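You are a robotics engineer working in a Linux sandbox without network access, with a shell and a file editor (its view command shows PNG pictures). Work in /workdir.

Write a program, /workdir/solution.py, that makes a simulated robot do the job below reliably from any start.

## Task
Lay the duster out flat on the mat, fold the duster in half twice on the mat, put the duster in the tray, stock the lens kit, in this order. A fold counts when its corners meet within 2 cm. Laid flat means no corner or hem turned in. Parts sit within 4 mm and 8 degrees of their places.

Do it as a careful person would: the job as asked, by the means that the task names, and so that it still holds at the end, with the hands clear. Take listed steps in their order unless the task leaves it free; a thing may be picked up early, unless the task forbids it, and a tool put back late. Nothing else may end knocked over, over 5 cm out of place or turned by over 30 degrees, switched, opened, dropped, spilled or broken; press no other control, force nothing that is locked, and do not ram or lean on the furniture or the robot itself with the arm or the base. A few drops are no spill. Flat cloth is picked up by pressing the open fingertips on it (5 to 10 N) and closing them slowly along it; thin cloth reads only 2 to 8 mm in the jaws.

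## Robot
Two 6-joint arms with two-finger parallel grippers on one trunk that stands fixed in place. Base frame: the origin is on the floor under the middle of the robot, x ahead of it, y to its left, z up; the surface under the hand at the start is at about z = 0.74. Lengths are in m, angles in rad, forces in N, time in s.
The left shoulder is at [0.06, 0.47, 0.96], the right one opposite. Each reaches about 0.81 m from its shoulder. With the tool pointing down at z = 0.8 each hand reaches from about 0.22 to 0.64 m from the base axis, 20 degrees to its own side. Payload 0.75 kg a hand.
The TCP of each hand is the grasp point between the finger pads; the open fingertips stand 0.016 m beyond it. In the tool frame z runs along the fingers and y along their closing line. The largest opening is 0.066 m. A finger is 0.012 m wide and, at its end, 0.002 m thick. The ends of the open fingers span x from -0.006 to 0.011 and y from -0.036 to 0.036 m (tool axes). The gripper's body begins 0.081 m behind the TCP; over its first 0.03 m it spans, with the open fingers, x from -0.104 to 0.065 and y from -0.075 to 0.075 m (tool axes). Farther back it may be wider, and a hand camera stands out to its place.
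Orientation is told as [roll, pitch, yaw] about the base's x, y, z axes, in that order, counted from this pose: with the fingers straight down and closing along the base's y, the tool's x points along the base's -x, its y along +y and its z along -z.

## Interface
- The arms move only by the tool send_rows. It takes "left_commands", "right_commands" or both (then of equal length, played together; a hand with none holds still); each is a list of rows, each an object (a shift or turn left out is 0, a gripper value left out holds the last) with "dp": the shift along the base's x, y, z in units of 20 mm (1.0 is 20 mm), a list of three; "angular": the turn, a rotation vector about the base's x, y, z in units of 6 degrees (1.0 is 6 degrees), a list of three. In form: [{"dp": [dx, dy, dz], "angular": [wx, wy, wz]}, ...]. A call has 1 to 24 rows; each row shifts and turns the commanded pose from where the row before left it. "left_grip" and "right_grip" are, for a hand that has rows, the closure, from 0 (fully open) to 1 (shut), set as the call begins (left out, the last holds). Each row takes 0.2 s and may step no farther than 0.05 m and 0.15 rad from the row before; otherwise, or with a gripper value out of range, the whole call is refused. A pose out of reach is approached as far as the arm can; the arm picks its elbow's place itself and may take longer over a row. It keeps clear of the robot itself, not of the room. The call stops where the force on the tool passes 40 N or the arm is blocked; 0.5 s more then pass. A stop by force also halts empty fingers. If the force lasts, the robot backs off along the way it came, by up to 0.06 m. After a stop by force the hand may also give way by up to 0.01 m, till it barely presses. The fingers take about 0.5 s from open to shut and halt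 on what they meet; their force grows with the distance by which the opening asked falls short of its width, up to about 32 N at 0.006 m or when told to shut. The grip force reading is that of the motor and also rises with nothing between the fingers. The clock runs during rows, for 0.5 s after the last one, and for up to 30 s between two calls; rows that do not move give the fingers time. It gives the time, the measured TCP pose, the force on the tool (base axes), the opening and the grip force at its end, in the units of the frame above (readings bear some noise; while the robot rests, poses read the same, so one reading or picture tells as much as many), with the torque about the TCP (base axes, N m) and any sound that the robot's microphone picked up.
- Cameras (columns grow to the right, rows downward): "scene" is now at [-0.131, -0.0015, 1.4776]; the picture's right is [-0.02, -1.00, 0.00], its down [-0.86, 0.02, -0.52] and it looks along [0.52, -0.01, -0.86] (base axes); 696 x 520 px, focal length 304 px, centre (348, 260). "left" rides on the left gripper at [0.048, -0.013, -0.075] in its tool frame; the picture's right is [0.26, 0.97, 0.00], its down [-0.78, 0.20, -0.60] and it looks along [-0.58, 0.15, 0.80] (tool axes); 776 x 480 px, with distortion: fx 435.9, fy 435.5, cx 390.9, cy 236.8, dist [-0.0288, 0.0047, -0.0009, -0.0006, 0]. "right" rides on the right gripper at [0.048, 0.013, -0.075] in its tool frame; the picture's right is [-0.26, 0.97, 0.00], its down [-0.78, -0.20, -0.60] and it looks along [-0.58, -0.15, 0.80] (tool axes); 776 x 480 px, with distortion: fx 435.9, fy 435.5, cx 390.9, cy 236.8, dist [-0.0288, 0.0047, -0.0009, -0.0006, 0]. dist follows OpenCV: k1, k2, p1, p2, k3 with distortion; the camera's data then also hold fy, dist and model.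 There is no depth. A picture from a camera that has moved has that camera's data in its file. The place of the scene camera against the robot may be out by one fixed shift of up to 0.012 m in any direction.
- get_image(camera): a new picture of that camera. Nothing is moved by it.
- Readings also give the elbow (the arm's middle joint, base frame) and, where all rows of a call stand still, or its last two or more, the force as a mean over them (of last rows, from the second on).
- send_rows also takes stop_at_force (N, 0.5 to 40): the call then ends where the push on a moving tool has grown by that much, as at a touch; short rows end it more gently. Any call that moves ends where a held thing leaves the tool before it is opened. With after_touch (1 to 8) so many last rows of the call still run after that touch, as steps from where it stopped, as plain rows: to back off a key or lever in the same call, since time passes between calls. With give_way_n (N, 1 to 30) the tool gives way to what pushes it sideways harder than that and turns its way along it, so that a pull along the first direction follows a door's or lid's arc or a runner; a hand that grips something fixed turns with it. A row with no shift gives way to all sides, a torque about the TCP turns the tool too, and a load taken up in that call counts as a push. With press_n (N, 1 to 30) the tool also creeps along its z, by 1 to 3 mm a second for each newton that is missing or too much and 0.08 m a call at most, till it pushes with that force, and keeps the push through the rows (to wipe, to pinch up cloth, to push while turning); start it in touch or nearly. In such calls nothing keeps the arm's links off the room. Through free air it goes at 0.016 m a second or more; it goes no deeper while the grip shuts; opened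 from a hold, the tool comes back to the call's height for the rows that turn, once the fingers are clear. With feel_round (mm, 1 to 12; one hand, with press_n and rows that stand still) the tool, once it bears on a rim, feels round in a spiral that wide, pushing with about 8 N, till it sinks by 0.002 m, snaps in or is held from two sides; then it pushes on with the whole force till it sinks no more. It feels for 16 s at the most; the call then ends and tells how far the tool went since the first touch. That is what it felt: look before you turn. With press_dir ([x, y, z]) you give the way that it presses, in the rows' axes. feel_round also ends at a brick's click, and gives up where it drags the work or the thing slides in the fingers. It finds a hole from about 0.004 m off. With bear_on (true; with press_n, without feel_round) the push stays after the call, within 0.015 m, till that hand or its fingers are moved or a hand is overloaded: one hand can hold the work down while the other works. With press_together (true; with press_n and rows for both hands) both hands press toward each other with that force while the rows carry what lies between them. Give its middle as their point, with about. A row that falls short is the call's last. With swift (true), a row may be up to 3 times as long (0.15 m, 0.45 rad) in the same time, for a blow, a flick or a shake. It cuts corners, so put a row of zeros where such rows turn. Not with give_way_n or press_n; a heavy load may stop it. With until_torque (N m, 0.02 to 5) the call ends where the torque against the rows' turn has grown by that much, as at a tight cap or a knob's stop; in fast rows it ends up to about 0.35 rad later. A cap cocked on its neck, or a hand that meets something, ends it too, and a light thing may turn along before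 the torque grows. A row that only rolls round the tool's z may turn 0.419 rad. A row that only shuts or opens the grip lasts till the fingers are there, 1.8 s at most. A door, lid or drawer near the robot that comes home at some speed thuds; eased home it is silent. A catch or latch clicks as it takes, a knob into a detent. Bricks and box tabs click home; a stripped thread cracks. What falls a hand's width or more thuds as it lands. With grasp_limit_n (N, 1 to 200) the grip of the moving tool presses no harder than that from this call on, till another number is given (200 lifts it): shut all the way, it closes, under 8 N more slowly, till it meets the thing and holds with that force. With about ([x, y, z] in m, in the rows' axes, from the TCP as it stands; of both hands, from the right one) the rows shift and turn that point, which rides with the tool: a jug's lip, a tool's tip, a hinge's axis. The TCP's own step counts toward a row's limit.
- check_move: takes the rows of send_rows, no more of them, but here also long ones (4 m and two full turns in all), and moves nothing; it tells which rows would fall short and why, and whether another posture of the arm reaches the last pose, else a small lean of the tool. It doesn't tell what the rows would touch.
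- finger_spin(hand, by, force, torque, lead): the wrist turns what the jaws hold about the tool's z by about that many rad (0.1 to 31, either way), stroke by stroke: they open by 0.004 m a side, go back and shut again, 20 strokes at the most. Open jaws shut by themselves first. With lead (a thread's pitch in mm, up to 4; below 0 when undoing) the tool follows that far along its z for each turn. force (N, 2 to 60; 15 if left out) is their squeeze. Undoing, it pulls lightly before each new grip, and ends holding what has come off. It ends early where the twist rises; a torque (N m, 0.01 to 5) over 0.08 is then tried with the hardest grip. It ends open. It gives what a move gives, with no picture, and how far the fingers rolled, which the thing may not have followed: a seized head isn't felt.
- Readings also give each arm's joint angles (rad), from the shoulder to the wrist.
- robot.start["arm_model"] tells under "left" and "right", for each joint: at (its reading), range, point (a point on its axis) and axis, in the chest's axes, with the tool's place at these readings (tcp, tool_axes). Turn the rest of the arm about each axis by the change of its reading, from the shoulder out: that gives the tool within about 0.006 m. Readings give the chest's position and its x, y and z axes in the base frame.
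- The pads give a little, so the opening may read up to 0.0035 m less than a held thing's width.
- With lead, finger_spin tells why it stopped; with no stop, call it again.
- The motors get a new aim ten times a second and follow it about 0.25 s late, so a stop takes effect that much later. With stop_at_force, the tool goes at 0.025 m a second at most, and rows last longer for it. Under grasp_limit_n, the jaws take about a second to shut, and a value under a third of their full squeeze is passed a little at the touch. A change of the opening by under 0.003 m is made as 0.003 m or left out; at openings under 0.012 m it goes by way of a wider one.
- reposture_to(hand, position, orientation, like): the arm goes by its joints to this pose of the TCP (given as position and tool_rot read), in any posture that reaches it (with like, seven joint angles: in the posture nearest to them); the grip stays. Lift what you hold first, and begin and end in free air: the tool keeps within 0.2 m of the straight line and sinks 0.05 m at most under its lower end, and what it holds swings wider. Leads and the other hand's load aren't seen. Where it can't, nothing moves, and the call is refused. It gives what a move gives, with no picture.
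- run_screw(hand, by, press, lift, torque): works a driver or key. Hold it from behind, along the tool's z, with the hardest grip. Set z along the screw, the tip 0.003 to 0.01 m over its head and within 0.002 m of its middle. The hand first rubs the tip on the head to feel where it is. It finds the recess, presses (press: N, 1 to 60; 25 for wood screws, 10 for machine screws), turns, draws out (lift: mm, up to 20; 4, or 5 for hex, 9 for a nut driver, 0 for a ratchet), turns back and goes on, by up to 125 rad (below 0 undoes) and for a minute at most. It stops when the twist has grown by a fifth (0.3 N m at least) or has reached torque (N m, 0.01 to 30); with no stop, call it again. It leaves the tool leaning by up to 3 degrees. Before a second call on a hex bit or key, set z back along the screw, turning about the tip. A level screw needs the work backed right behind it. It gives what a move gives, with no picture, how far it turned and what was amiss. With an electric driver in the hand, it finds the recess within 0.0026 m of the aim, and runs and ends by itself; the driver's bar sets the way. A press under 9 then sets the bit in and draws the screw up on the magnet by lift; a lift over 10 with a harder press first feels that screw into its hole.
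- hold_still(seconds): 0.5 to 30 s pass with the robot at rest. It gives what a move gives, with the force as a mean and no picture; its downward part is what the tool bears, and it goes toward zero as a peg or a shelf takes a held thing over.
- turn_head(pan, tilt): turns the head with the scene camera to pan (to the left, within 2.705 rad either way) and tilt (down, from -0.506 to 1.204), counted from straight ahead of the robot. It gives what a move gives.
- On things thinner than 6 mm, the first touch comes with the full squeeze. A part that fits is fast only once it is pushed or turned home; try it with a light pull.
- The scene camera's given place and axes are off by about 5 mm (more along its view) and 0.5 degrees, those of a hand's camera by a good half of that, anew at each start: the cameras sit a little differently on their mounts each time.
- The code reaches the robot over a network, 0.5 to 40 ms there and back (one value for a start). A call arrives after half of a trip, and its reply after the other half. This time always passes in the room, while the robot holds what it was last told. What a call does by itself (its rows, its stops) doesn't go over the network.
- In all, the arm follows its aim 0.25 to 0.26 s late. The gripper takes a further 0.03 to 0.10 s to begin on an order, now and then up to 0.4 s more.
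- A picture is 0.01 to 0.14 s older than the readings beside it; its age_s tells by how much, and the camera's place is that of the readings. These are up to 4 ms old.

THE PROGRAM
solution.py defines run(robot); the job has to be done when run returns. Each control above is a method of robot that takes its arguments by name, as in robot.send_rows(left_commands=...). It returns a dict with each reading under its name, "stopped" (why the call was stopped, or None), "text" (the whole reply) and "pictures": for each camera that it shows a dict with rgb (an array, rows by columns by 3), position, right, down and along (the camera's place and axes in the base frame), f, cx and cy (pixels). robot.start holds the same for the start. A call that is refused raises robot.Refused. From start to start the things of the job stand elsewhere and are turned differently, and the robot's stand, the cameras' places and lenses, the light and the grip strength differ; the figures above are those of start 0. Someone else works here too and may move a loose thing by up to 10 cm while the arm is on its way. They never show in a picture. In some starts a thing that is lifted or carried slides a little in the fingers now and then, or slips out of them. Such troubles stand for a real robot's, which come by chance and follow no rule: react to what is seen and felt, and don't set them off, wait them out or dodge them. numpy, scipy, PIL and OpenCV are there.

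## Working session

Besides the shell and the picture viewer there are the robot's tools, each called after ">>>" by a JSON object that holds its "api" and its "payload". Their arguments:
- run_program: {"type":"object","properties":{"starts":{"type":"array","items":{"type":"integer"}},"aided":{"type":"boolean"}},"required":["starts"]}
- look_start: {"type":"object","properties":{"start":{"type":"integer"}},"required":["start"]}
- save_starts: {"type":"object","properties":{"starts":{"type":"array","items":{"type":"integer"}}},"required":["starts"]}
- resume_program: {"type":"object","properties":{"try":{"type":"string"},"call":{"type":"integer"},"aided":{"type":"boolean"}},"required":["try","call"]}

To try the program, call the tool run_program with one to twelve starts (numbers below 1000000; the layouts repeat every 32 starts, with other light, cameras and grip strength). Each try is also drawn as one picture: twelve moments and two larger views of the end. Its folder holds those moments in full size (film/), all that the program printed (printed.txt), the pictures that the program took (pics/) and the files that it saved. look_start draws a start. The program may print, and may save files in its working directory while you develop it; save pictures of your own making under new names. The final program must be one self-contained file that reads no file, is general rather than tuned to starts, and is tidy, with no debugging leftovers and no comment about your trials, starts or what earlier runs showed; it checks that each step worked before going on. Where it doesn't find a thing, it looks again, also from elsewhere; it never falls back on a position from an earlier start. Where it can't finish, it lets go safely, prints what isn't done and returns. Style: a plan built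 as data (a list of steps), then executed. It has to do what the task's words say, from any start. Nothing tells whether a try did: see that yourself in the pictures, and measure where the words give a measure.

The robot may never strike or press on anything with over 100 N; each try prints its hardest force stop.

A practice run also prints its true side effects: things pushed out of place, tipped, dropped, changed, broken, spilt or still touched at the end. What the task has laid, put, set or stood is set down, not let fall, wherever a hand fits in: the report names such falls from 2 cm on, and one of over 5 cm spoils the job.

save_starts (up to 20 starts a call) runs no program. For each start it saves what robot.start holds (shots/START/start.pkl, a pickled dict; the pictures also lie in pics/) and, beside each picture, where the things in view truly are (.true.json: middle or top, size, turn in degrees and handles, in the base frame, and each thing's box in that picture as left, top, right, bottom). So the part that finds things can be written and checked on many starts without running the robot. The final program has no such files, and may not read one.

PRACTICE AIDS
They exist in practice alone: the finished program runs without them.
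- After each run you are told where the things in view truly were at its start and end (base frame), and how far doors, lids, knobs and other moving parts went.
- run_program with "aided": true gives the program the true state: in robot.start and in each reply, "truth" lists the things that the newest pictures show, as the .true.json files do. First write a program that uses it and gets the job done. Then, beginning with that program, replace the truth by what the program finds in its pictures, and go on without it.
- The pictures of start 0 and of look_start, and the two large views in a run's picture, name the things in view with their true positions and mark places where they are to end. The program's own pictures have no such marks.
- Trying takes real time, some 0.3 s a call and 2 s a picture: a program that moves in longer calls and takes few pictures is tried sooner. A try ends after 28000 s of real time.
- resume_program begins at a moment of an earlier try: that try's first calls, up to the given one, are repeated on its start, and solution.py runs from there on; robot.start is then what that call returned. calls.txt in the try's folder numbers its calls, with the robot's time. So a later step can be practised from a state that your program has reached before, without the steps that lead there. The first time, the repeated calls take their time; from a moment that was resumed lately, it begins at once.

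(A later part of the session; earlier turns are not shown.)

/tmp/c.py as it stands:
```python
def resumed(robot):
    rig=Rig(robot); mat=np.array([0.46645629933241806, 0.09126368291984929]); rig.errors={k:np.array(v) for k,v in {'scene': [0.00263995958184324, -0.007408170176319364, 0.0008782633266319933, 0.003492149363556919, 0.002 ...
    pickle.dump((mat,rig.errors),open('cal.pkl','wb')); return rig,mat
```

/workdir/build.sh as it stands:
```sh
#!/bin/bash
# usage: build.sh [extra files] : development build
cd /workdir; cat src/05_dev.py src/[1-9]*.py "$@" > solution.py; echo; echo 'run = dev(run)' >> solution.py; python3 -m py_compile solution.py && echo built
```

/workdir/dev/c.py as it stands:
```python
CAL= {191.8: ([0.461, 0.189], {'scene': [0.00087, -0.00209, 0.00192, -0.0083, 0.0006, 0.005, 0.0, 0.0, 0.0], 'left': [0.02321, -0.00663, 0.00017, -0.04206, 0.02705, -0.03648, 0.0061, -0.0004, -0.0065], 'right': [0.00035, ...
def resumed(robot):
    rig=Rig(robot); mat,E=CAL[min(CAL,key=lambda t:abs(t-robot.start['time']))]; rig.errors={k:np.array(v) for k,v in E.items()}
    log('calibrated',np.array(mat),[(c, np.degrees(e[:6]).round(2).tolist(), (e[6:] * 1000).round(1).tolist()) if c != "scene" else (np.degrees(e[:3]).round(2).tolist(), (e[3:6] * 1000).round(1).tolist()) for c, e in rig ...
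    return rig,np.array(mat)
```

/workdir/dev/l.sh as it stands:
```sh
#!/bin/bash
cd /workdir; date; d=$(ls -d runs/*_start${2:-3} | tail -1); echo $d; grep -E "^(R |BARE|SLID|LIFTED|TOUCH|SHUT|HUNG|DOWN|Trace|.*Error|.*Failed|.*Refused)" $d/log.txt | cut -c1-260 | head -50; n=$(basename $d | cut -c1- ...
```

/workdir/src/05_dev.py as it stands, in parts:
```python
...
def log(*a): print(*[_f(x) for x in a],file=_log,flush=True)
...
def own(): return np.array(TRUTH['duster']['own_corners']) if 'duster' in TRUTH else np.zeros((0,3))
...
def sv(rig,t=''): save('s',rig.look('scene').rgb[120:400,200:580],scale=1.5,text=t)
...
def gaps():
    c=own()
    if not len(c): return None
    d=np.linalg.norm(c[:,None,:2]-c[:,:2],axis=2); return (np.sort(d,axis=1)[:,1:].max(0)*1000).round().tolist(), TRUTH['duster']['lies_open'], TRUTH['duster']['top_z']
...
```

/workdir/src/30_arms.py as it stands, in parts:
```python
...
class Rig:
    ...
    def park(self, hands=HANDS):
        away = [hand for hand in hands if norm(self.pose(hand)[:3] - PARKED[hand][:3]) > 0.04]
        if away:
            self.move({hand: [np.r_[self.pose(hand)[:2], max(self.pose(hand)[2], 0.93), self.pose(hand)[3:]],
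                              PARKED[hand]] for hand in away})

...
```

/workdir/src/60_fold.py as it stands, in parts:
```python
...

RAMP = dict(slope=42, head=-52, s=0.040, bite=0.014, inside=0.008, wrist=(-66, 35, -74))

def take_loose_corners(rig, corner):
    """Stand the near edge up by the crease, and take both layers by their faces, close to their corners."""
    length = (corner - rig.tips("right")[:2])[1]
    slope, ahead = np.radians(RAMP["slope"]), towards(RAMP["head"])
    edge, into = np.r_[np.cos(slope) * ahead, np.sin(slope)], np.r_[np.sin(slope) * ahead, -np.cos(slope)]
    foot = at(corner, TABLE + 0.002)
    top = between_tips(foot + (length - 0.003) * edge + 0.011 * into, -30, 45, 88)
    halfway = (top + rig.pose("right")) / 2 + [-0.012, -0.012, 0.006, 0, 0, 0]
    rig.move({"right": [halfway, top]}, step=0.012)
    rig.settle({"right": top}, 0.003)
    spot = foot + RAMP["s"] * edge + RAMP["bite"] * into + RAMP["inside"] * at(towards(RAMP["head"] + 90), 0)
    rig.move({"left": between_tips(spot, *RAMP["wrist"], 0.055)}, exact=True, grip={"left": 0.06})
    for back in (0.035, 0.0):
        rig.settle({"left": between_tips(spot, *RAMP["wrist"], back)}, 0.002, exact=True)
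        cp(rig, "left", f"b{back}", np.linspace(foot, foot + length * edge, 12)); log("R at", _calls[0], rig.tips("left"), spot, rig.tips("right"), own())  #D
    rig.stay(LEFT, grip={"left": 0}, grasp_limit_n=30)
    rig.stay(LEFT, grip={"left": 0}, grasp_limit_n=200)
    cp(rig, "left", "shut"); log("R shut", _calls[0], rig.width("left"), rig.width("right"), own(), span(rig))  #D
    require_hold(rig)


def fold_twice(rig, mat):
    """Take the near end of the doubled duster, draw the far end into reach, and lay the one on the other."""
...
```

```bash
cd /workdir; cat src/75_kitsight.py src/80_kit.py; cat /tmp/c.py
```

```text
# ---------------------------------------------------------------- seeing the lens kit

@dataclass
class Part:
    """A round part, made of bands (top, radius at the bottom, radius at the top, colour) from its foot up.

    hole is the place of its hole, to the left of the rack's middle; it is held at one of the heights grips,
    with the force squeeze.
    """
    name: str
    hole: float
    grips: tuple
    squeeze: float
    bands: list

    @property
    def radius(self):
        return self.bands[0][1]

    @property
    def height(self):
        return self.bands[-1][0]

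    def slices(self, spacing):
        """Rows of (height, radius, slope, band), about that far apart."""
        rows, bottom = [], 0
        for band, (top, lower, upper, _) in enumerate(self.bands):
            count = max(1, round((top - bottom) / spacing))
            rows += [(bottom + share * (top - bottom), lower + share * (upper - lower), (upper - lower) / (top - bottom), band)
                     for share in (np.arange(count) + 0.5) / count]
            bottom = top
        return np.array(rows)


WHITE, BLUE, BLACK, BROWN = (200, 190, 165), (38, 57, 76), (25, 26, 20), (95, 70, 45)
RED, TEAL = (135, 38, 28), (31, 63, 53)
KIT = [
    Part("lens spray bottle", 0.0797, (0.045, 0.054), 25,
         [(0.0283, 0.016, 0.016, None), (0.054, 0.0164, 0.0164, BLUE), (0.0622, 0.016, 0.016, WHITE),
          (0.0716, 0.016, 0.009, WHITE), (0.095, 0.009, 0.009, BLUE)]),
    Part("lens brush", 0.029, (0.047, 0.058), 25,
         [(0.0682, 0.008, 0.008, BLACK), (0.0785, 0.0066, 0.0066, None), (0.095, 0.0056, 0.008, BROWN),
          (0.1, 0.008, 0.0053, BROWN)]),
    Part("air blower", -0.026, (0.04,), 14,
         [(0.045, 0.021, 0.021, RED), (0.0645, 0.021, 0.008, RED), (0.099, 0.0045, 0.0023, BLACK)]),
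    Part("swab tube", -0.0832, (0.045, 0.06), 22,
         [(0.0294, 0.012, 0.012, TEAL), (0.0514, 0.0123, 0.0123, TEAL), (0.0636, 0.012, 0.012, TEAL),
          (0.0782, 0.012, 0.012, WHITE), (0.08, 0.012, 0.0102, None)]),
]
RACK_TOP, HOLE_FLOOR, HOLE_EDGE = 0.764, 0.744, 0.0023
RACK_HALF = np.array([0.032, 0.108])


def facing(view, feet, axes):
    """For parts with these feet and axes: the ways to the camera and sideways, and the camera's distance and height."""
    sight = view.position - feet
    height = np.sum(sight * axes, axis=-1, keepdims=True)
    front = sight - height * axes
    distance = norm(front, axis=-1, keepdims=True)
    return front / distance, np.cross(axes, front / distance), distance, height


def colour_match(view, part, feet):
    """How much more like the part's colours the picture is where it would stand than beside that."""
    colours = log_colours(view, 0.5)
    front, side, _, _ = facing(view, feet, UP)
    scores, weights = [], []
    rows = part.slices(0.008)
    for band, (_, _, _, colour) in enumerate(part.bands):
        if colour is None:
            continue
        gap = colours - np.log(np.array(colour, np.float32) + 12)
        shade = gap.mean(2)
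        likeness = np.exp(-(shade / 0.7) ** 2 - np.sum((gap - shade[..., None]) ** 2, axis=2) / 0.25 ** 2)
        z, radius = rows[rows[:, 3] == band, :2].T[..., None]
        left, *inside, right = [
            np.nan_to_num(read_at(likeness, view, feet[:, None] + z * UP + ahead * radius * front[:, None]
                                  + (across * radius + beyond) * side[:, None])).mean(1)
            for across, ahead, beyond in [(-1, 0, -0.005), (-0.55, 0.8, 0), (0, 1, 0), (0.55, 0.8, 0), (1, 0, 0.005)]]
        scores.append(np.mean(inside, axis=0) - (left + right) / 2)
        weights.append(len(z) * (0.4 if colour == WHITE else 1))
    return np.average(scores, axis=0, weights=weights)


def axes_of(values):
    axes = np.c_[values[:, 3:5], np.ones(len(values))]
    return axes / norm(axes, axis=1, keepdims=True)


def part_in(view, part, foot, axis, spread, squeeze=1.0):
    """The part's foot and axis as its edges show them in a close view, and how well they show."""
    colours = log_colours(view)
    z, radius, slope, _ = part.slices(0.003).T
    rims = [(0, part.radius)] + [(top, upper) for top, _, upper, _ in part.bands[:-1]]
    rim_z, rim_radius = np.repeat(rims, 9, axis=0).T
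    rim_angle = np.tile(np.linspace(-1.1, 1.1, 9), len(rims))

    def score(values, blur):
        feet, axes = values[:, :3], axes_of(values)
        front, side, distance, height = facing(view, feet, axes)
        grazing = np.arccos(np.clip((radius + slope * (height - z)) / distance, -1, 1))
        angles = np.c_[grazing, -grazing, np.tile(rim_angle, (len(values), 1))][..., None]
        outward = np.cos(angles) * front[:, None] + squeeze * np.sin(angles) * side[:, None]
        points = feet[:, None] + np.r_[z, z, rim_z][:, None] * axes[:, None] + np.r_[radius, radius, rim_radius][:, None] * outward
        across = blur * np.where(np.arange(len(points[0]))[:, None] < 2 * len(z), outward, axes[:, None])
        step = norm(read_at(colours, view, points + across) - read_at(colours, view, points - across), axis=-1)
        return np.nan_to_num(step / (step + 0.3), nan=0.25).mean(1)

    found, quality = fit(score, np.r_[foot, axis[:2] / axis[2]], spread, (max(0.0012, max(spread[:3]) / 2), 0.0003))
    return found[:3], axes_of(found[None])[0], quality


def placed(points, places):
    """Points of the rack's own frame, for each of its places (x, y, z, heading)."""
    x, y, z, angle = np.atleast_2d(places).T[..., None]
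    c, s = towards(angle)
    return np.stack(np.broadcast_arrays(x + c * points[:, 0] - s * points[:, 1],
                                        y + s * points[:, 0] + c * points[:, 1], z), -1)


def rack_edges(inset):
    """Points of the rack's top that lie that far from the edges of its holes and its own."""
    ring = towards(np.arange(0, 360, 12)).T
    along = np.linspace(-0.9, 0.9, 16)
    border = [(side, s) for side in (-1, 1) for s in along] + [(s, side) for side in (-1, 1) for s in along[1::3]]
    return np.vstack([ring * (part.radius + HOLE_EDGE + inset) + [0, part.hole] for part in KIT]
                     + [np.array(border) * (RACK_HALF - inset)])


def rack_match(view):
    """A function that scores places of the rack by how much lighter its top is than what borders on it."""
    light = log_colours(view, 0.6).mean(2)

    def score(places, blur):
        step = read_at(light, view, placed(rack_edges(blur), places)) - read_at(light, view, placed(rack_edges(-blur), places))
        return np.nan_to_num(step / (np.abs(step) + 0.15), nan=0.1).mean(1)

    return score


def rack_in(view, rack, spread):
    """The rack's place (x, y, z, heading) as a view shows it, and how well it shows."""
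    return fit(rack_match(view), rack, spread, (max(0.001, max(spread[:3]) / 2), 0.0005))


def hole_of(part, rack):
    return placed(np.array([[0, part.hole]]), rack)[0, 0]


def find_rack(view, mat):
    """The rack's place anywhere to the right of the mat, or None."""
    places = grid_round([mat[0] + 0.08, mat[1] - 0.34, RACK_TOP, 0], [0.13, 0.13, 0, 15], [0.006, 0.006, 1, 5])
    score = rack_match(view)
    guess = places[np.argmax(np.concatenate([score(some, 0.004) for some in np.array_split(places, 8)]))]
    rack, quality = rack_in(view, guess, np.array([0.004, 0.004, 0.0001, 2]))
    log("RACK", rack, quality, score(guess[None], 0.004))  #D
    return rack if score(guess[None], 0.004)[0] > 0.3 else None


def find_parts(views, rack, doubtful=()):
    """The likeliest foot of every part, on the table or in its hole; doubtful holds (part, foot) found wrong."""
    feet = grid_round([0.53, rack[1] - 0.13, TABLE], [0.29, 0.27, 0], [0.004, 0.003, 1])
    ahead, aside = ((feet[:, :2] - rack[:2]) @ np.c_[towards(rack[3]), towards(rack[3] + 90)]).T
    feet = feet[(ahead > RACK_HALF[0]) | (aside < -RACK_HALF[1]) | (ahead < -0.04)]
    found = {}
    for part in sorted(KIT, key=lambda part: -part.radius):
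        places = np.vstack([grid_round(at(hole_of(part, rack), HOLE_FLOOR), [0.008, 0.006, 0], [0.004, 0.003, 1]), feet])
        taken = list(found.values()) + [foot for name, foot in doubtful if name == part.name]
        places = places[np.all([norm(places - foot, axis=1) > 0.028 for foot in taken + [np.zeros(3)]], axis=0)]
        scores = sum(np.maximum(colour_match(view, part, places), 0) for view in views)
        found[part.name] = places[np.argmax(scores)]
        log("PART", part.name, found[part.name], scores.max(), TRUTH.get(part.name, {}).get("centre"))  #D
    return found


# ---------------------------------------------------------------- stocking the lens kit

OVER_PARTS, CARRYING = 0.89, 0.925
OUT_OF_SIGHT = (0.22, -0.52, 1.05, -10, 12, 0)
LOOKOUTS = [(0.25, -0.30, 0.98, 10, 12, 2), (0.42, -0.42, 0.96, 40, 10, 8), (0.40, -0.12, 0.96, -25, 10, -4)]
SEARCH = [np.zeros(2)] * 2 + [0.002 * towards(angle) for angle in (225, 135, 315, 45)]


def gripper_shape(opening):
    """Points on the fingers, the camera and the body, in the tool's frame."""
    fingers = [(x * (0.009 + 0.2 * back), side * (opening / 2 + y * (0.003 + 0.38 * back)), FINGERTIP - back)
               for back in np.linspace(0, 0.097, 12) for side in (-1, 1) for x in (-1, 0, 1) for y in (0, 0.5, 1)]
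    camera = [(0.068, y, -0.062) for y in np.linspace(-0.04, 0.04, 7)]
    body = [(x, y, -0.081) for x in np.linspace(-0.104, 0.065, 12) for y in np.linspace(-0.075, 0.075, 11)]
    return np.array(fingers + camera + body)


def clearance(pose, shape, others):
    """The least gap between the gripper and the standing parts, given as (part, foot)."""
    points = pose[:3] + shape @ tool_axes(*pose[3:]).T
    return min([np.maximum(norm(points[:, :2] - foot[:2], axis=1) - part.radius, points[:, 2] - foot[2] - part.height).min()
                for part, foot in others], default=np.inf)


def upright_grip(point, yaw, tilt):
    return np.r_[point, yaw, tilt * towards(yaw)]


def plan_grip(part, foot, hole, others):
    """The poses in which to take a part and to set it into its hole, with the same tilt."""
    def best_pose(point, tilt, opening):
        options, shape = [], gripper_shape(opening)
        for off in range(-70, 71, 10):
            pose = upright_grip(point, bearing("right", point) + off, tilt)
            if all(reachable("right", pose + np.r_[lift * UP, 0, 0, 0]) for lift in (0, 0.11)):
                options.append((0.15 * abs(off) + 3000 * max(0, 0.014 - clearance(pose, shape, others)), pose))
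        return min(options, key=lambda option: option[0], default=(np.inf, None))

    options = []
    for tilt in range(10, 51, 4):
        for grip in part.grips:
            one, take = best_pose(foot + grip * UP, tilt, opening_for(part))
            other, put = best_pose(at(hole, HOLE_FLOOR + grip), tilt, 2 * part.radius + 0.012)
            options.append((one + other + 0.4 * abs(tilt - 22) + 100 * grip, take, put))
    cost, take, put = min(options, key=lambda option: option[0])
    log("GRIP", part.name, cost, take, put, take is not None and (clearance(take, gripper_shape(opening_for(part)), others), clearance(put, gripper_shape(2 * part.radius + 0.012), others)))  #D
    if cost == np.inf:
        raise Failed(f"the {part.name} is out of reach")
    return take, put


def opening_for(part):
    return min(FULL_OPENING, 2 * part.radius + 0.026)


def raised(pose, z):
    return np.r_[pose[:2], z, pose[3:]]


def hop(rig, pose, over=OVER_PARTS, **options):
    """Take the right hand straight up, over the standing parts and straight down to a pose."""
    here = rig.pose("right")
    rig.move({"right": [raised(here, max(here[2], over)), raised(pose, max(pose[2], over)), pose]}, **options)


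def look_at(rig, point, wrist, standing, opening):
    """A view of a point below the fingertips, from as near as the standing parts allow."""
    for distance in np.arange(0.145, 0.4, 0.015):
        pose = np.r_[point - tool_axes(*wrist) @ ([0.048, 0.013, -0.075] + distance * np.array([-0.3, -0.07, 0.95])), wrist]
        if clearance(pose, gripper_shape(opening), standing) > 0.02:
            break
    hop(rig, pose, grip={"right": opening})
    rig.stay(RIGHT)
    return rig.look("right")


def take_stock(rig, mat, doubtful, again):
    """The rack's place and the parts' feet; again adds views from the hand to that of the head."""
    views = []
    for pose in LOOKOUTS[:3 * again]:
        hop(rig, np.array(pose), grip={"right": FULL_OPENING})
        views.append(rig.look("right"))
    hop(rig, np.array(OUT_OF_SIGHT), CARRYING)
    views.insert(0, rig.look("scene"))
    save("s", views[0].rgb[150:400, 380:660], scale=2)  #D
    for view in views:
        rack = find_rack(view, mat)
        if rack is not None:
            return rack, find_parts(views, rack, doubtful)
    return None, {}


def held_part(rig, part, grip):
    """A view, and in it the foot and axis of the held part, which were last at grip in the tool's frame."""
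    view, (p, axes) = rig.look("right"), rig.tool("right")
    squeeze = min(1, (rig.width("right") + 0.0013) / (2 * part.radius))
    foot, axis, quality = part_in(view, part, p + axes @ grip[0], axes @ grip[1], IN_HAND, squeeze)
    if quality < 0.47:
        foot, axis, quality = max((part_in(view, part, p + axes @ grip[0] + drop * UP, axes @ grip[1], 2.5 * IN_HAND, squeeze)
                                   for drop in (-0.014, -0.007, 0, 0.007)), key=lambda found: found[2])
    kp(view, part, foot, axis, f"held q{quality:.2f}")  #D
    return view, foot, axis


IN_HAND = np.array([0.002, 0.002, 0.002, 0.025, 0.025])
ON_TABLE = np.array([0.005, 0.005, 0.003, 0.008, 0.008])


def has_part(rig, part):
    return -0.011 < rig.width("right") - 2 * part.radius < 0.003 and rig.state["right_grip_force"] > 2


def take_part(rig, part, foot, pose):
    """Grip a standing part and lift it. Returns its foot and axis in the tool's frame, or None."""
    grip = pose[:3] - foot
    hop(rig, pose + np.r_[0.003 * UP, 0, 0, 0], step=0.025, grip={"right": opening_for(part)})
    for _ in range(3):
        view = rig.look("right")
        foot, axis, quality = part_in(view, part, foot, UP, ON_TABLE)
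        kp(view, part, foot, axis, f"at q{quality:.2f} {((foot + grip - rig.pose('right')[:3]) * 1000).round()}")  #D
        if quality < 0.33:
            return None
        if norm(foot + grip - rig.pose("right")[:3]) < 0.004:
            break
        rig.settle({"right": np.r_[foot + grip, pose[3:]]}, 0.0025)
    rig.stay(RIGHT, grip={"right": 0}, grasp_limit_n=part.squeeze)
    if not has_part(rig, part):
        rig.stay(RIGHT, grip={"right": opening_for(part)})
        return None
    p, axes = rig.tool("right")
    return (foot - p) @ axes * [1, 0, 1], axis @ axes * [1, 0, 1]


def sight_hole(rig, part, grip, rack):
    """The held part's grip and the rack's place, brought up to date by the hand's camera as far as it shows them."""
    view, foot, axis = held_part(rig, part, grip)
    p, axes = rig.tool("right")
    places = grid_round(rack, [0.015, 0.015, 0, 3], [0.0025, 0.0025, 1, 1.5])
    near, wide = (rack_in(view, guess, np.array([0.002, 0.002, 0.0012, 0.8]))
                  for guess in (rack, places[np.argmax(rack_match(view)(places, 0.002))]))
    seen, quality = wide if wide[1] > near[1] + 0.015 else near
    log("SEAT", part.name, (hole_of(part, seen) - foot) * 1000, np.degrees(axis[:2]), near[1], wide[1], true_gap(part))  #D
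    return ((foot - p) @ axes, axis @ axes), seen if quality > 0.125 else rack


def seat_part(rig, part, grip, rack, wrist):
    """Carry the held part to its hole and push it home, steering by the hand's camera. Returns its grip and if it is in."""
    hover = 0.011
    pose = np.r_[hole_of(part, rack) + 0.018 * UP - tool_axes(*wrist) @ grip[0], wrist]
    hop(rig, pose, CARRYING, step=0.03)
    aims = [-0.0008 * towards(bearing("right", pose)) + offset for offset in SEARCH]
    steered, lowered = 0, 0
    while aims and has_part(rig, part):
        grip, rack = sight_hole(rig, part, grip, rack)
        p, axes = rig.tool("right")
        gap = hole_of(part, rack) - p - axes @ grip[0]
        fix = gap + at(aims[0], hover)
        upright = np.cross(axes @ grip[1], UP)
        if gap[2] > 0.015:
            return grip, True
        if gap[2] > 0.002 and norm(gap[:2]) < 0.005 and lowered < 4:
            rig.shift({"right": (gap[2] - 0.02) * UP}, step=0.005)
            rig.stay(RIGHT, rows=4, **PRESS)
            lowered += 1
        elif gap[2] > -0.0015 and (lowered or norm(fix[:2]) > 0.002) or lowered > 2:
            rig.shift({"right": (gap[2] + 0.027) * UP}, step=0.015)
            aims, steered, lowered = (aims[1:], 0, 0) if lowered or steered > 6 else (aims, steered + 1, 0)
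        elif not lowered and steered < 7 and gap[2] <= -0.0015 and (
                norm(fix[:2]) > 0.0009 + 0.0002 * steered or fix[2] < -0.007 or norm(upright) > 0.045):
            upright *= norm(upright) > 0.035
            rig.swoop({"right": np.r_[upright, fix * [1, 1, 0.7] - np.cross(upright, axes @ grip[0])]}, 0.012)
            steered += 1
        else:
            rig.shift({"right": (gap[2] - 0.009) * UP}, step=0.005)
            lowered += 1
    return grip, False


def let_go_of(rig, part):
    rig.stay(RIGHT, grip={"right": 2 * part.radius + 0.012})
    rig.move({"right": raised(rig.pose("right"), OVER_PARTS)}, step=0.02)


def stand_on_table(rig, part, grip, foot, wrist):
    axes = tool_axes(*wrist)
    upright = np.cross(axes @ grip[1], UP)
    hop(rig, np.r_[foot + 0.012 * UP - turn(upright) @ axes @ grip[0], wrist], CARRYING, step=0.02)
    rig.send({"right": [(np.zeros(3), upright / 3)] * 3})
    rig.stay(RIGHT, rows=8, **PRESS)
    let_go_of(rig, part)


def rack_from_near(rig, part, rack, wrist, standing):
    """The rack's place as seen from above a part's hole, or None."""
    view = look_at(rig, hole_of(part, rack), wrist, standing, 2 * part.radius + 0.012)
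    places = grid_round(rack, [0.024, 0.024, 0, 4], [0.003, 0.003, 1, 2])
    rack, quality = rack_in(view, places[np.argmax(rack_match(view)(places, 0.003))], np.array([0.002, 0.002, 0.003, 1]))
    kr(view, rack, f"rack q{quality:.2f}")  #D
    return rack if quality > 0.2 else None


def part_from_near(rig, part, foot, wrist, standing):
    """The foot of a part as seen from above where it was taken to stand, or None."""
    view = look_at(rig, foot + 0.03 * UP, wrist, standing, FULL_OPENING)
    places = grid_round(foot, [0.04, 0.04, 0], [0.003, 0.003, 1])
    match = colour_match(view, part, places)
    seen, axis, quality = part_in(view, part, places[np.argmax(match)], UP, ON_TABLE)
    kp(view, part, seen, axis, f"see q{quality:.2f} m{match.max():.2f} {((seen - foot) * 1000).round()}")  #D
    return seen if quality > 0.3 else None


def stock(rig, mat, part):
    """Take a part from the table and stand it in its hole in the rack."""
    doubtful = []
    for attempt in range(6):
        rack, feet = take_stock(rig, mat, doubtful, attempt > 2)
        if rack is None:
            continue
        foot = feet[part.name]
        if norm(foot - at(hole_of(part, rack), HOLE_FLOOR)) < 0.012:
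            return
        standing = [(other, feet[other.name]) for other in KIT]
        take, put = plan_grip(part, foot, hole_of(part, rack), [other for other in standing if other[0] is not part])
        near_rack = rack_from_near(rig, part, rack, put[3:], standing)
        if near_rack is None:
            continue
        near_foot = part_from_near(rig, part, foot, take[3:], standing)
        if near_foot is None:
            doubtful = doubtful[-1:] + [(part.name, foot)]
            continue
        grip = take_part(rig, part, near_foot, take + np.r_[near_foot - foot, 0, 0, 0])
        moved = 0
        for _ in range(3 * (grip is not None)):
            grip, seated = seat_part(rig, part, grip, near_rack + moved, put[3:])
            if seated:
                return let_go_of(rig, part)
            if not has_part(rig, part):
                break
            now = take_stock(rig, mat, [], False)[0]
            moved = 0 if now is None else now - rack
        if grip is not None and has_part(rig, part):
            stand_on_table(rig, part, grip, near_foot, take[3:])
    raise Failed(f"the {part.name} is not in its hole")


def is_stocked(rig, mat, part):
    rack, feet = take_stock(rig, mat, [], False)
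    return rack is not None and norm(feet[part.name] - at(hole_of(part, rack), HOLE_FLOOR)) < 0.012
def resumed(robot):
    rig=Rig(robot); mat=np.array([0.46645629933241806, 0.09126368291984929]); rig.errors={k:np.array(v) for k,v in {'scene': [0.00263995958184324, -0.007408170176319364, 0.0008782633266319933, 0.003492149363556919, 0.002367164043390365, 0.005892594726975959, 8.18691178031624e-22, -2.8082802929317747e-22, 2.1142436664753627e-22], 'left': [0.027506550707934542, -0.006221666653090199, 0.004480379582964125, -0.04807049708085793, 0.012561621177217463, 0.002795828385187973, 0.002612679914074571, 0.0008974206602561909, -0.0015608044884888581], 'right': [0.022187408927191912, -0.009498170331449509, 0.006240306970363047, -0.04410941981370115, -0.03270841018417722, 0.023547027355916305, -0.0008174801182477609, -0.0002228565201766125, 0.0022413754462437185]}.items()}
    pickle.dump((mat,rig.errors),open('cal.pkl','wb')); return rig,mat
```

```bash
cd /workdir; grep -E "^R " runs/115_start3/log.txt | cut -c1-330; echo; grep -E "^R " runs/116_start3/log.txt | cut -c1-330; python3 dev/m.py 115_3 4 480 c,s; cp pics/a.png pics/a115.png; python3 dev/m.py 116_3 4 480 c,s; cat dev/m.py
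```

```text
R mid [0.284, 0.122, 0.742] [0.328, 0.036, 0.847] [0.302, 0.094, 0.76]
R at 4 [0.298, 0.116, 0.792] [-0.6, 1.2, 0.9]
R at 6 [0.303, 0.093, 0.759] [-0.9, 0.9, 2.0]
R shut 9 0.0018 0.0022 [[0.603, 0.097, 0.743], [0.583, 0.117, 0.743], [0.28, 0.124, 0.753], [0.289, 0.114, 0.744]] 0.1104
R back 14 True [[-0.001, -0.002, 0.001], [-0.0, 0.002, 0.005]] [0.0018, 0.0022] [[0.508, 0.103, 0.744], [0.488, 0.124, 0.743], [0.237, 0.136, 0.873], [0.239, 0.131, 0.849]]
R over 19 True [[-0.001, -0.002, -0.001], [-0.002, 0.001, -0.0]] [0.0018, 0.0022] [[0.508, 0.104, 0.743], [0.487, 0.125, 0.743], [0.461, 0.134, 0.791], [0.462, 0.131, 0.765]]
R down 24 True [[0.001, -0.001, 0.001], [-0.001, 0.003, 0.001]] [0.0019, 0.0023] [[0.508, 0.103, 0.741], [0.49, 0.124, 0.742], [0.487, 0.131, 0.771], [0.482, 0.131, 0.75]]
R end [[0.508, 0.103, 0.742], [0.489, 0.127, 0.741], [0.523, 0.123, 0.743], [0.489, 0.134, 0.741]] [[25.0, 36.0, 36.0], 0.28, 0.77]

R flat [[0.6, 0.24, 0.741], [0.284, 0.235, 0.741], [0.284, -0.072, 0.741], [0.598, -0.078, 0.741]]
R hung [[0.593, 0.252, 0.77], [0.585, 0.264, 0.77], [0.279, 0.288, 0.777], [0.286, 0.256, 0.769]] 0.2916 0.2902 [[0.0, 10.0, 0.0], [0.0, 24.0, 61.0]]
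R down 39 [[0.593, 0.231, 0.743], [0.59, 0.23, 0.744], [0.282, 0.226, 0.748], [0.276, 0.229, 0.741]] 0.2958 [0.597, 0.091, 0.756] [0.301, 0.088, 0.752] [[0.0, 30.0, 6.0], [0.0, 5.0, 20.0]]
R doubled 50 [[0.593, 0.231, 0.743], [0.59, 0.23, 0.744], [0.282, 0.226, 0.748], [0.276, 0.229, 0.741]] [[7.0, 314.0, 317.0], 0.51, 0.761] [[0.595, 0.234], [0.277, 0.231]] [0.302, 0.089, 0.754]
R at 61 [0.302, 0.224, 0.788] [0.308, 0.206, 0.759] [0.345, 0.143, 0.825] [[0.593, 0.231, 0.743], [0.59, 0.23, 0.744], [0.283, 0.227, 0.743], [0.276, 0.227, 0.741]]
R at 63 [0.307, 0.205, 0.76] [0.308, 0.206, 0.759] [0.345, 0.143, 0.825] [[0.593, 0.231, 0.743], [0.59, 0.23, 0.744], [0.283, 0.227, 0.743], [0.276, 0.227, 0.741]]
R shut 66 0.0 0.0022 [[0.593, 0.231, 0.743], [0.59, 0.23, 0.744], [0.283, 0.227, 0.743], [0.276, 0.227, 0.741]] 0.0973
(1920, 1355)
(1920, 592)
import sys,glob,os,re
from PIL import Image, ImageDraw
# m.py run cols width prefixes [first last] : montage in shooting order; cols=0 gives one row per start
run,cols,w,pre=sys.argv[1],int(sys.argv[2]),int(sys.argv[3]),sys.argv[4].split(',')
lo,hi=(int(sys.argv[5]),int(sys.argv[6])) if len(sys.argv)>5 else (0,999)
ds=[d for r in run.split(',') for d in sorted(glob.glob('/workdir/runs/'+(r+'_*' if '_' not in r else r.replace('_','_start'))),key=lambda d:int(d.split('start')[1]))]
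num=lambda f:int(f[-7:-4])
rows=[sorted([f for p in pre for f in glob.glob(f'{d}/{p}_[0-9][0-9][0-9].png') if lo<=num(f)<=hi],key=num) for d in ds]
if cols: rows=[r[i:i+cols] for r in rows for i in range(0,len(r),cols)]
rows=[r for r in rows if r]
def load(f):
    im=Image.open(f).convert('RGB'); im=im.resize((w,int(im.size[1]*w/im.size[0])),Image.LANCZOS)
    ImageDraw.Draw(im).text((3,2),f.split('start')[1].replace('/',' ')[:-4],fill=(255,0,255)); return im
ims=[[load(f) for f in r] for r in rows]; hs=[max(i.size[1] for i in r) for r in ims]
W=Image.new('RGB',(w*max(map(len,rows)),sum(hs)))
for y,r in enumerate(ims):
    for x,im in enumerate(r): W.paste(im,(x*w,sum(hs[:y])))
W.save('/workdir/pics/a.png'); print(W.size)
```

View /workdir/pics/a115.png

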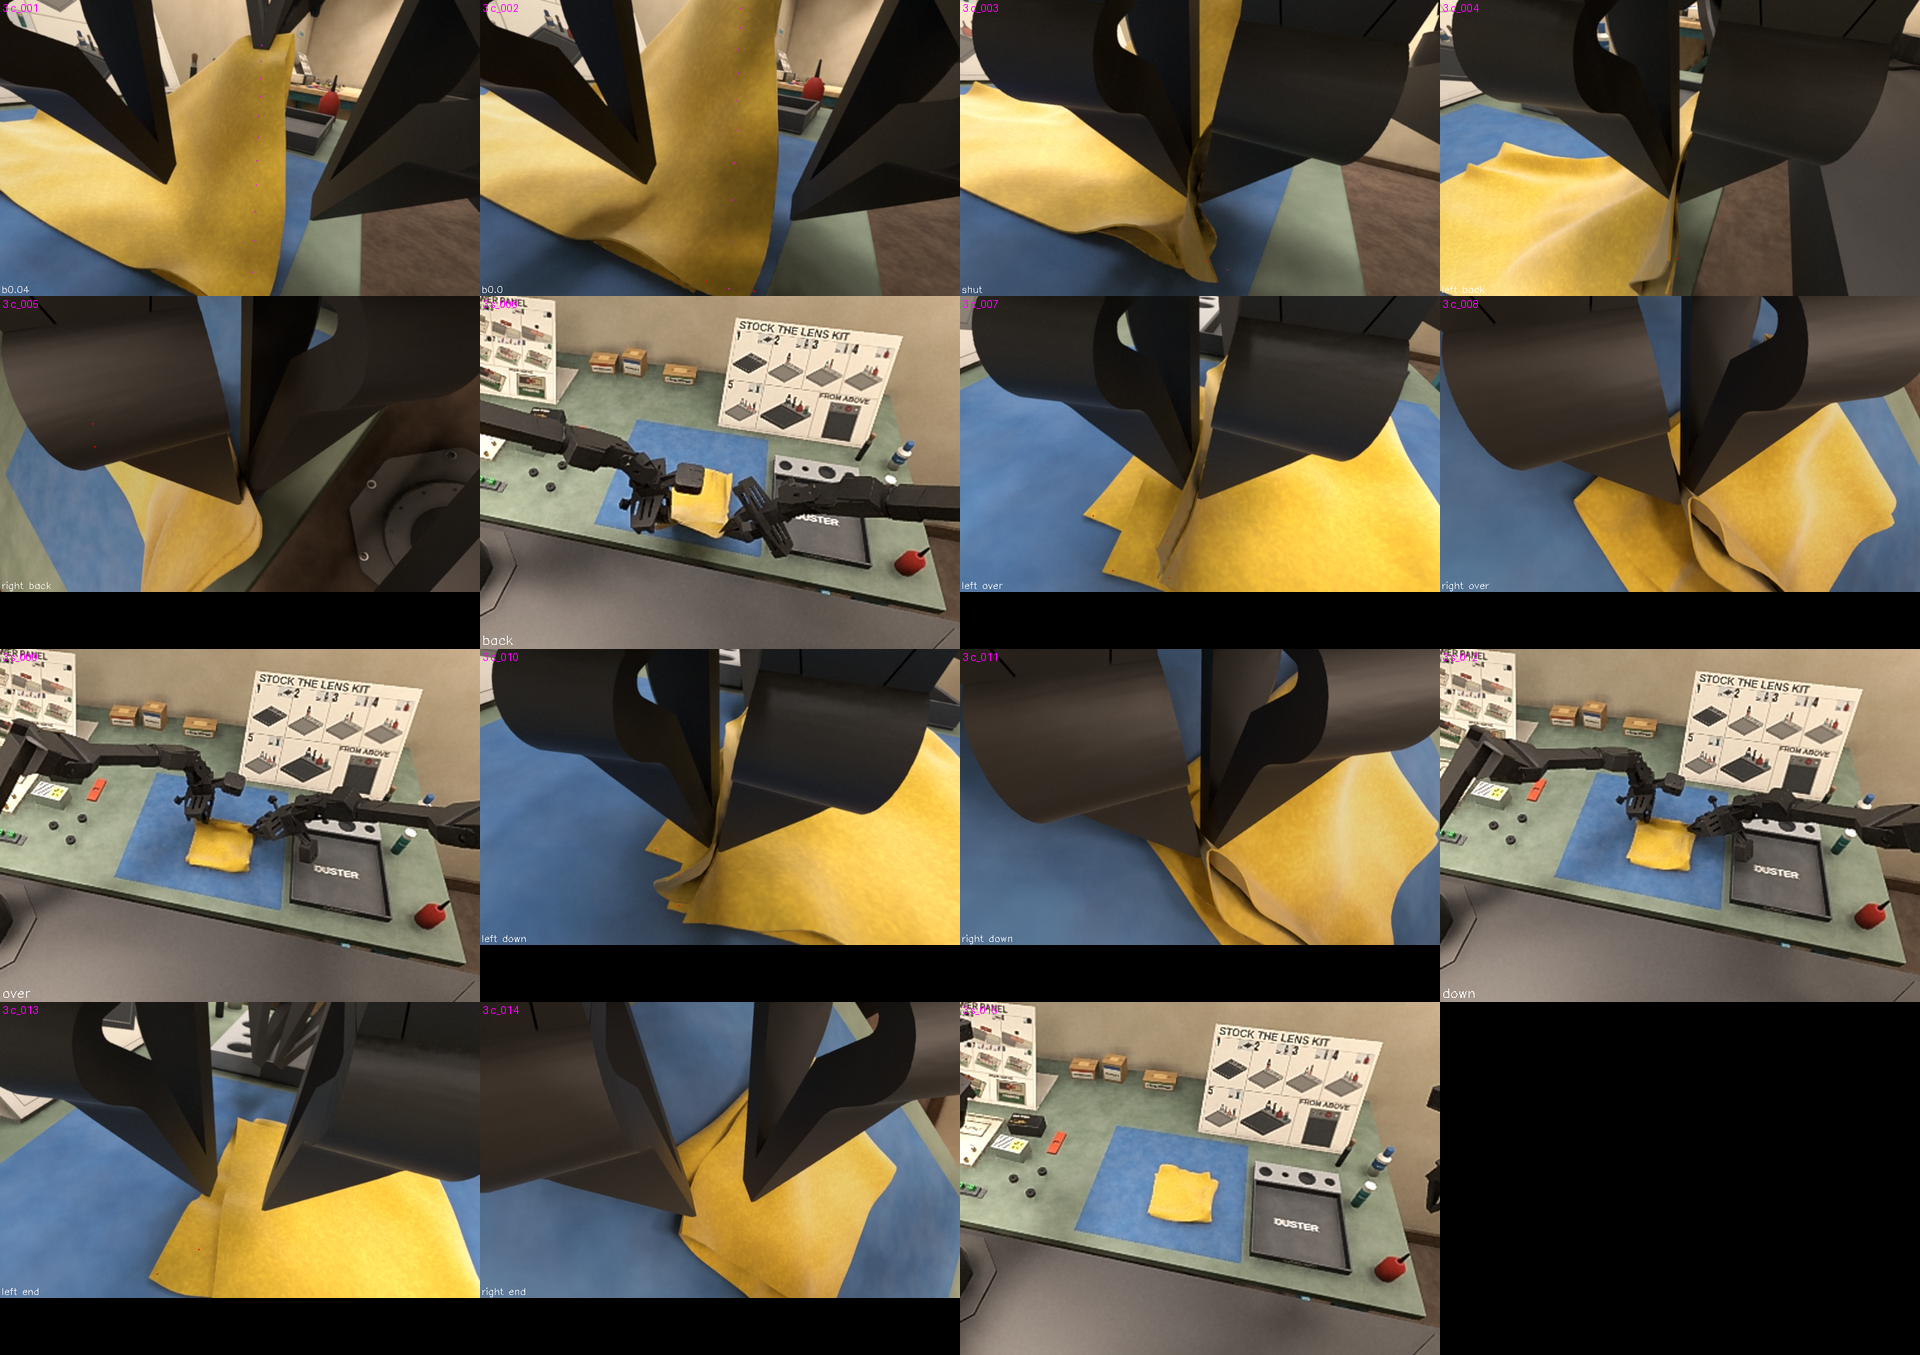

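View /workdir/pics/a.png

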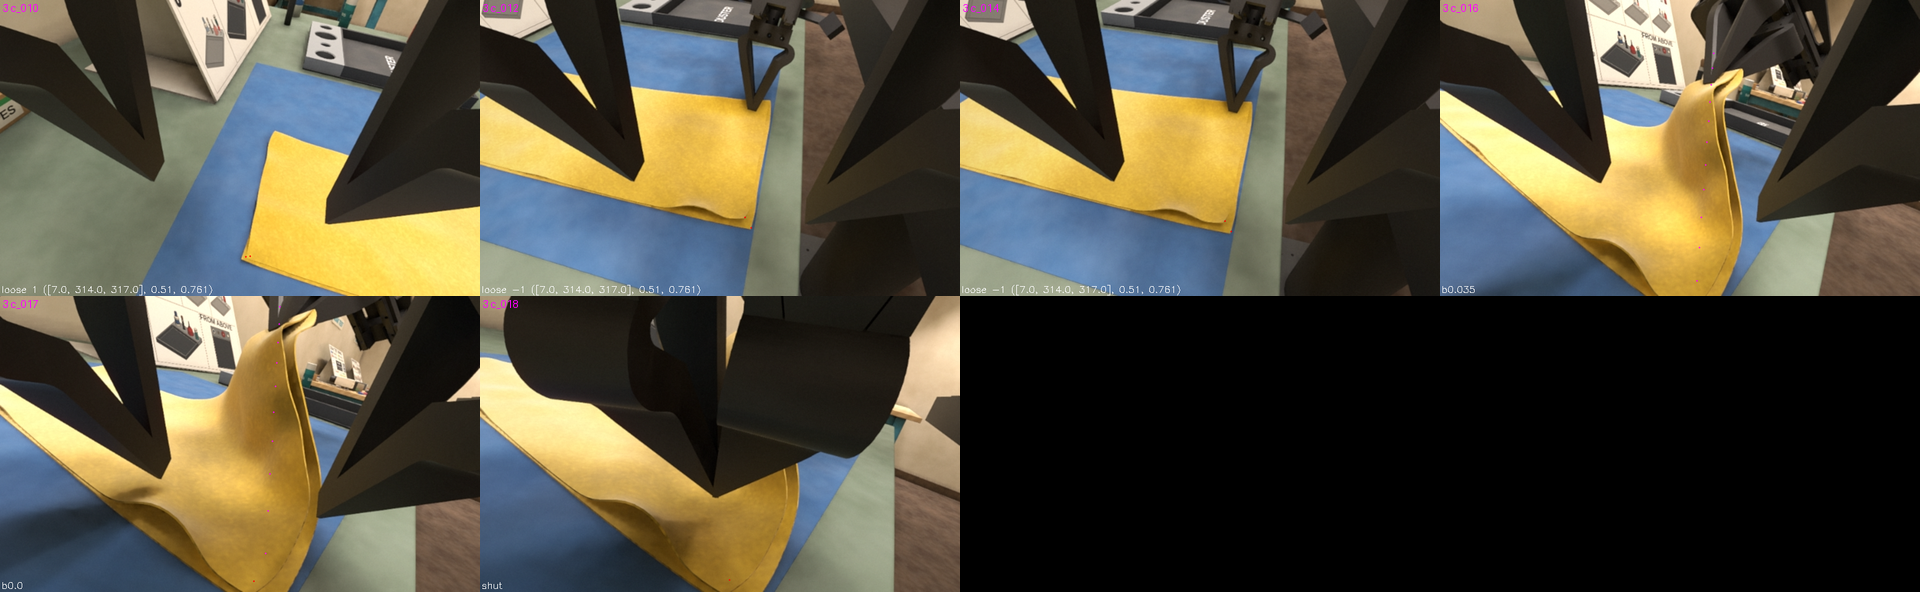

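```bash
cd /workdir; python3 - <<'E'
import re
s=open('src/60_fold.py').read()
s=s.replace('RAMP = dict(slope=42, head=-52, s=0.040, bite=0.014, inside=0.008, wrist=(-66, 35, -74))','RAMP = dict(slope=47, head=-60, s=0.045, bite=0.014, inside=0.008, wrist=(-72, 35, -75), pull=0.009)')
s=s.replace('(length - 0.003) * edge','(length + RAMP["pull"]) * edge')
open('src/60_fold.py','w').write(s)
E
cat > dev/h2.py <<'E'
MAXCALLS[0]=200
def run(robot):
    rig,mat=resumed(robot)
    fold_twice(rig,mat); rig.park(); sv(rig); log('R final',own(),gaps())
E
./build.sh /tmp/c.py dev/h2.py
```

```text
built
```

>>> {"api": "resume_program", "payload": {"try": "116_start3", "call": 170, "aided": true}}

```text
start 3: the program ran to its end; ended at 260 s after 35 calls; force stops 0; side effects: none; picture: runs/117_start3/film.png
truly, at the start (base frame, m): duster middle [0.411, 0.043, 0.76], its own corners [[0.383, 0.104, 0.741], [0.418, 0.064, 0.759], [0.461, -0.078, 0.742], [0.361, 0.016, 0.746]], 20% lying open; mat top [0.463, 0.089, 0.741], turned -90.0 degrees; tray top [0.403, -0.236, 0.744], turned -90.0 degrees; lens spray bottle middle [0.622, -0.447, 0.788], turned 27.0 degrees; lens brush middle [0.629, -0.357, 0.79], turned -71.0 degrees; air blower middle [0.317, -0.422, 0.79], turned -60.0 degrees; swab tube middle [0.501, -0.386, 0.78], turned 1.0 degrees; tray middle [0.435, -0.236, 0.752], turned -90.0 degrees
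truly, at the end (base frame, m): duster middle [0.409, 0.137, 0.745], its own corners [[0.49, 0.22, 0.743], [0.484, 0.217, 0.744], [0.491, 0.217, 0.748], [0.334, 0.078, 0.752]], 25% lying open; mat top [0.463, 0.089, 0.741], turned -90.0 degrees; tray top [0.403, -0.236, 0.744], turned -90.0 degrees; lens spray bottle middle [0.622, -0.447, 0.788], turned 27.0 degrees; lens brush middle [0.629, -0.357, 0.79], turned -71.0 degrees; air blower middle [0.317, -0.422, 0.79], turned -60.0 degrees; swab tube middle [0.501, -0.386, 0.78], turned 1.0 degrees; thumb nut middle [0.348, 0.434, 0.747], turned -90.0 degrees; screw terminal middle [0.323, 0.584, 0.756], turned -90.0 degrees; thumb nut middle [0.383, 0.499, 0.747], turned -90.0 degrees; thumb nut middle [0.423, 0.434, 0.747], turned -90.0 degrees; screw terminal middle [0.323, 0.616, 0.756], turned -90.0 degrees; supply module middle [0.473, 0.544, 0.761], turned -95.0 degrees; tray middle [0.435, -0.236, 0.752], turned -90.0 degrees; clamp bar middle [0.538, 0.439, 0.744], turned 0.0 degrees; backup battery middle [0.573, 0.544, 0.761], turned -86.0 degrees
```

```bash
cd /workdir; dev/l.sh c,s
```

```text
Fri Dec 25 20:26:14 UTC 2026
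runs/117_start3
R at 11 [0.299, 0.218, 0.794] [0.305, 0.2, 0.766] [0.334, 0.135, 0.844] [[0.593, 0.231, 0.743], [0.59, 0.229, 0.744], [0.282, 0.226, 0.746], [0.276, 0.222, 0.741]]
R at 13 [0.305, 0.2, 0.766] [0.305, 0.2, 0.766] [0.334, 0.135, 0.844] [[0.593, 0.231, 0.743], [0.59, 0.229, 0.744], [0.282, 0.226, 0.746], [0.276, 0.222, 0.741]]
R shut 16 0.0089 0.0022 [[0.593, 0.231, 0.743], [0.59, 0.229, 0.744], [0.285, 0.23, 0.751], [0.279, 0.219, 0.747]] 0.1054
R back 18 [[0.49, 0.22, 0.743], [0.474, 0.224, 0.742], [0.233, 0.232, 0.879], [0.214, 0.121, 0.735]] [[0.242, 0.189, 0.879], [0.242, 0.091, 0.875]]
R over 21 [[0.489, 0.22, 0.744], [0.473, 0.225, 0.742], [0.389, 0.233, 0.803], [0.278, 0.081, 0.741]] [[0.395, 0.192, 0.801], [0.396, 0.088, 0.806]]
R down 27 [[0.49, 0.22, 0.743], [0.479, 0.223, 0.742], [0.473, 0.223, 0.761], [0.334, 0.079, 0.753]] [[0.466, 0.185, 0.752], [0.466, 0.08, 0.752]]
R end 32 [[0.49, 0.22, 0.743], [0.484, 0.217, 0.744], [0.491, 0.217, 0.748], [0.334, 0.078, 0.752]] [[205.0, 210.0, 211.0], 0.25, 0.769]
R final [[0.49, 0.22, 0.743], [0.484, 0.217, 0.744], [0.491, 0.217, 0.748], [0.334, 0.078, 0.752]] [[205.0, 210.0, 211.0], 0.25, 0.769]
(1920, 801)
```

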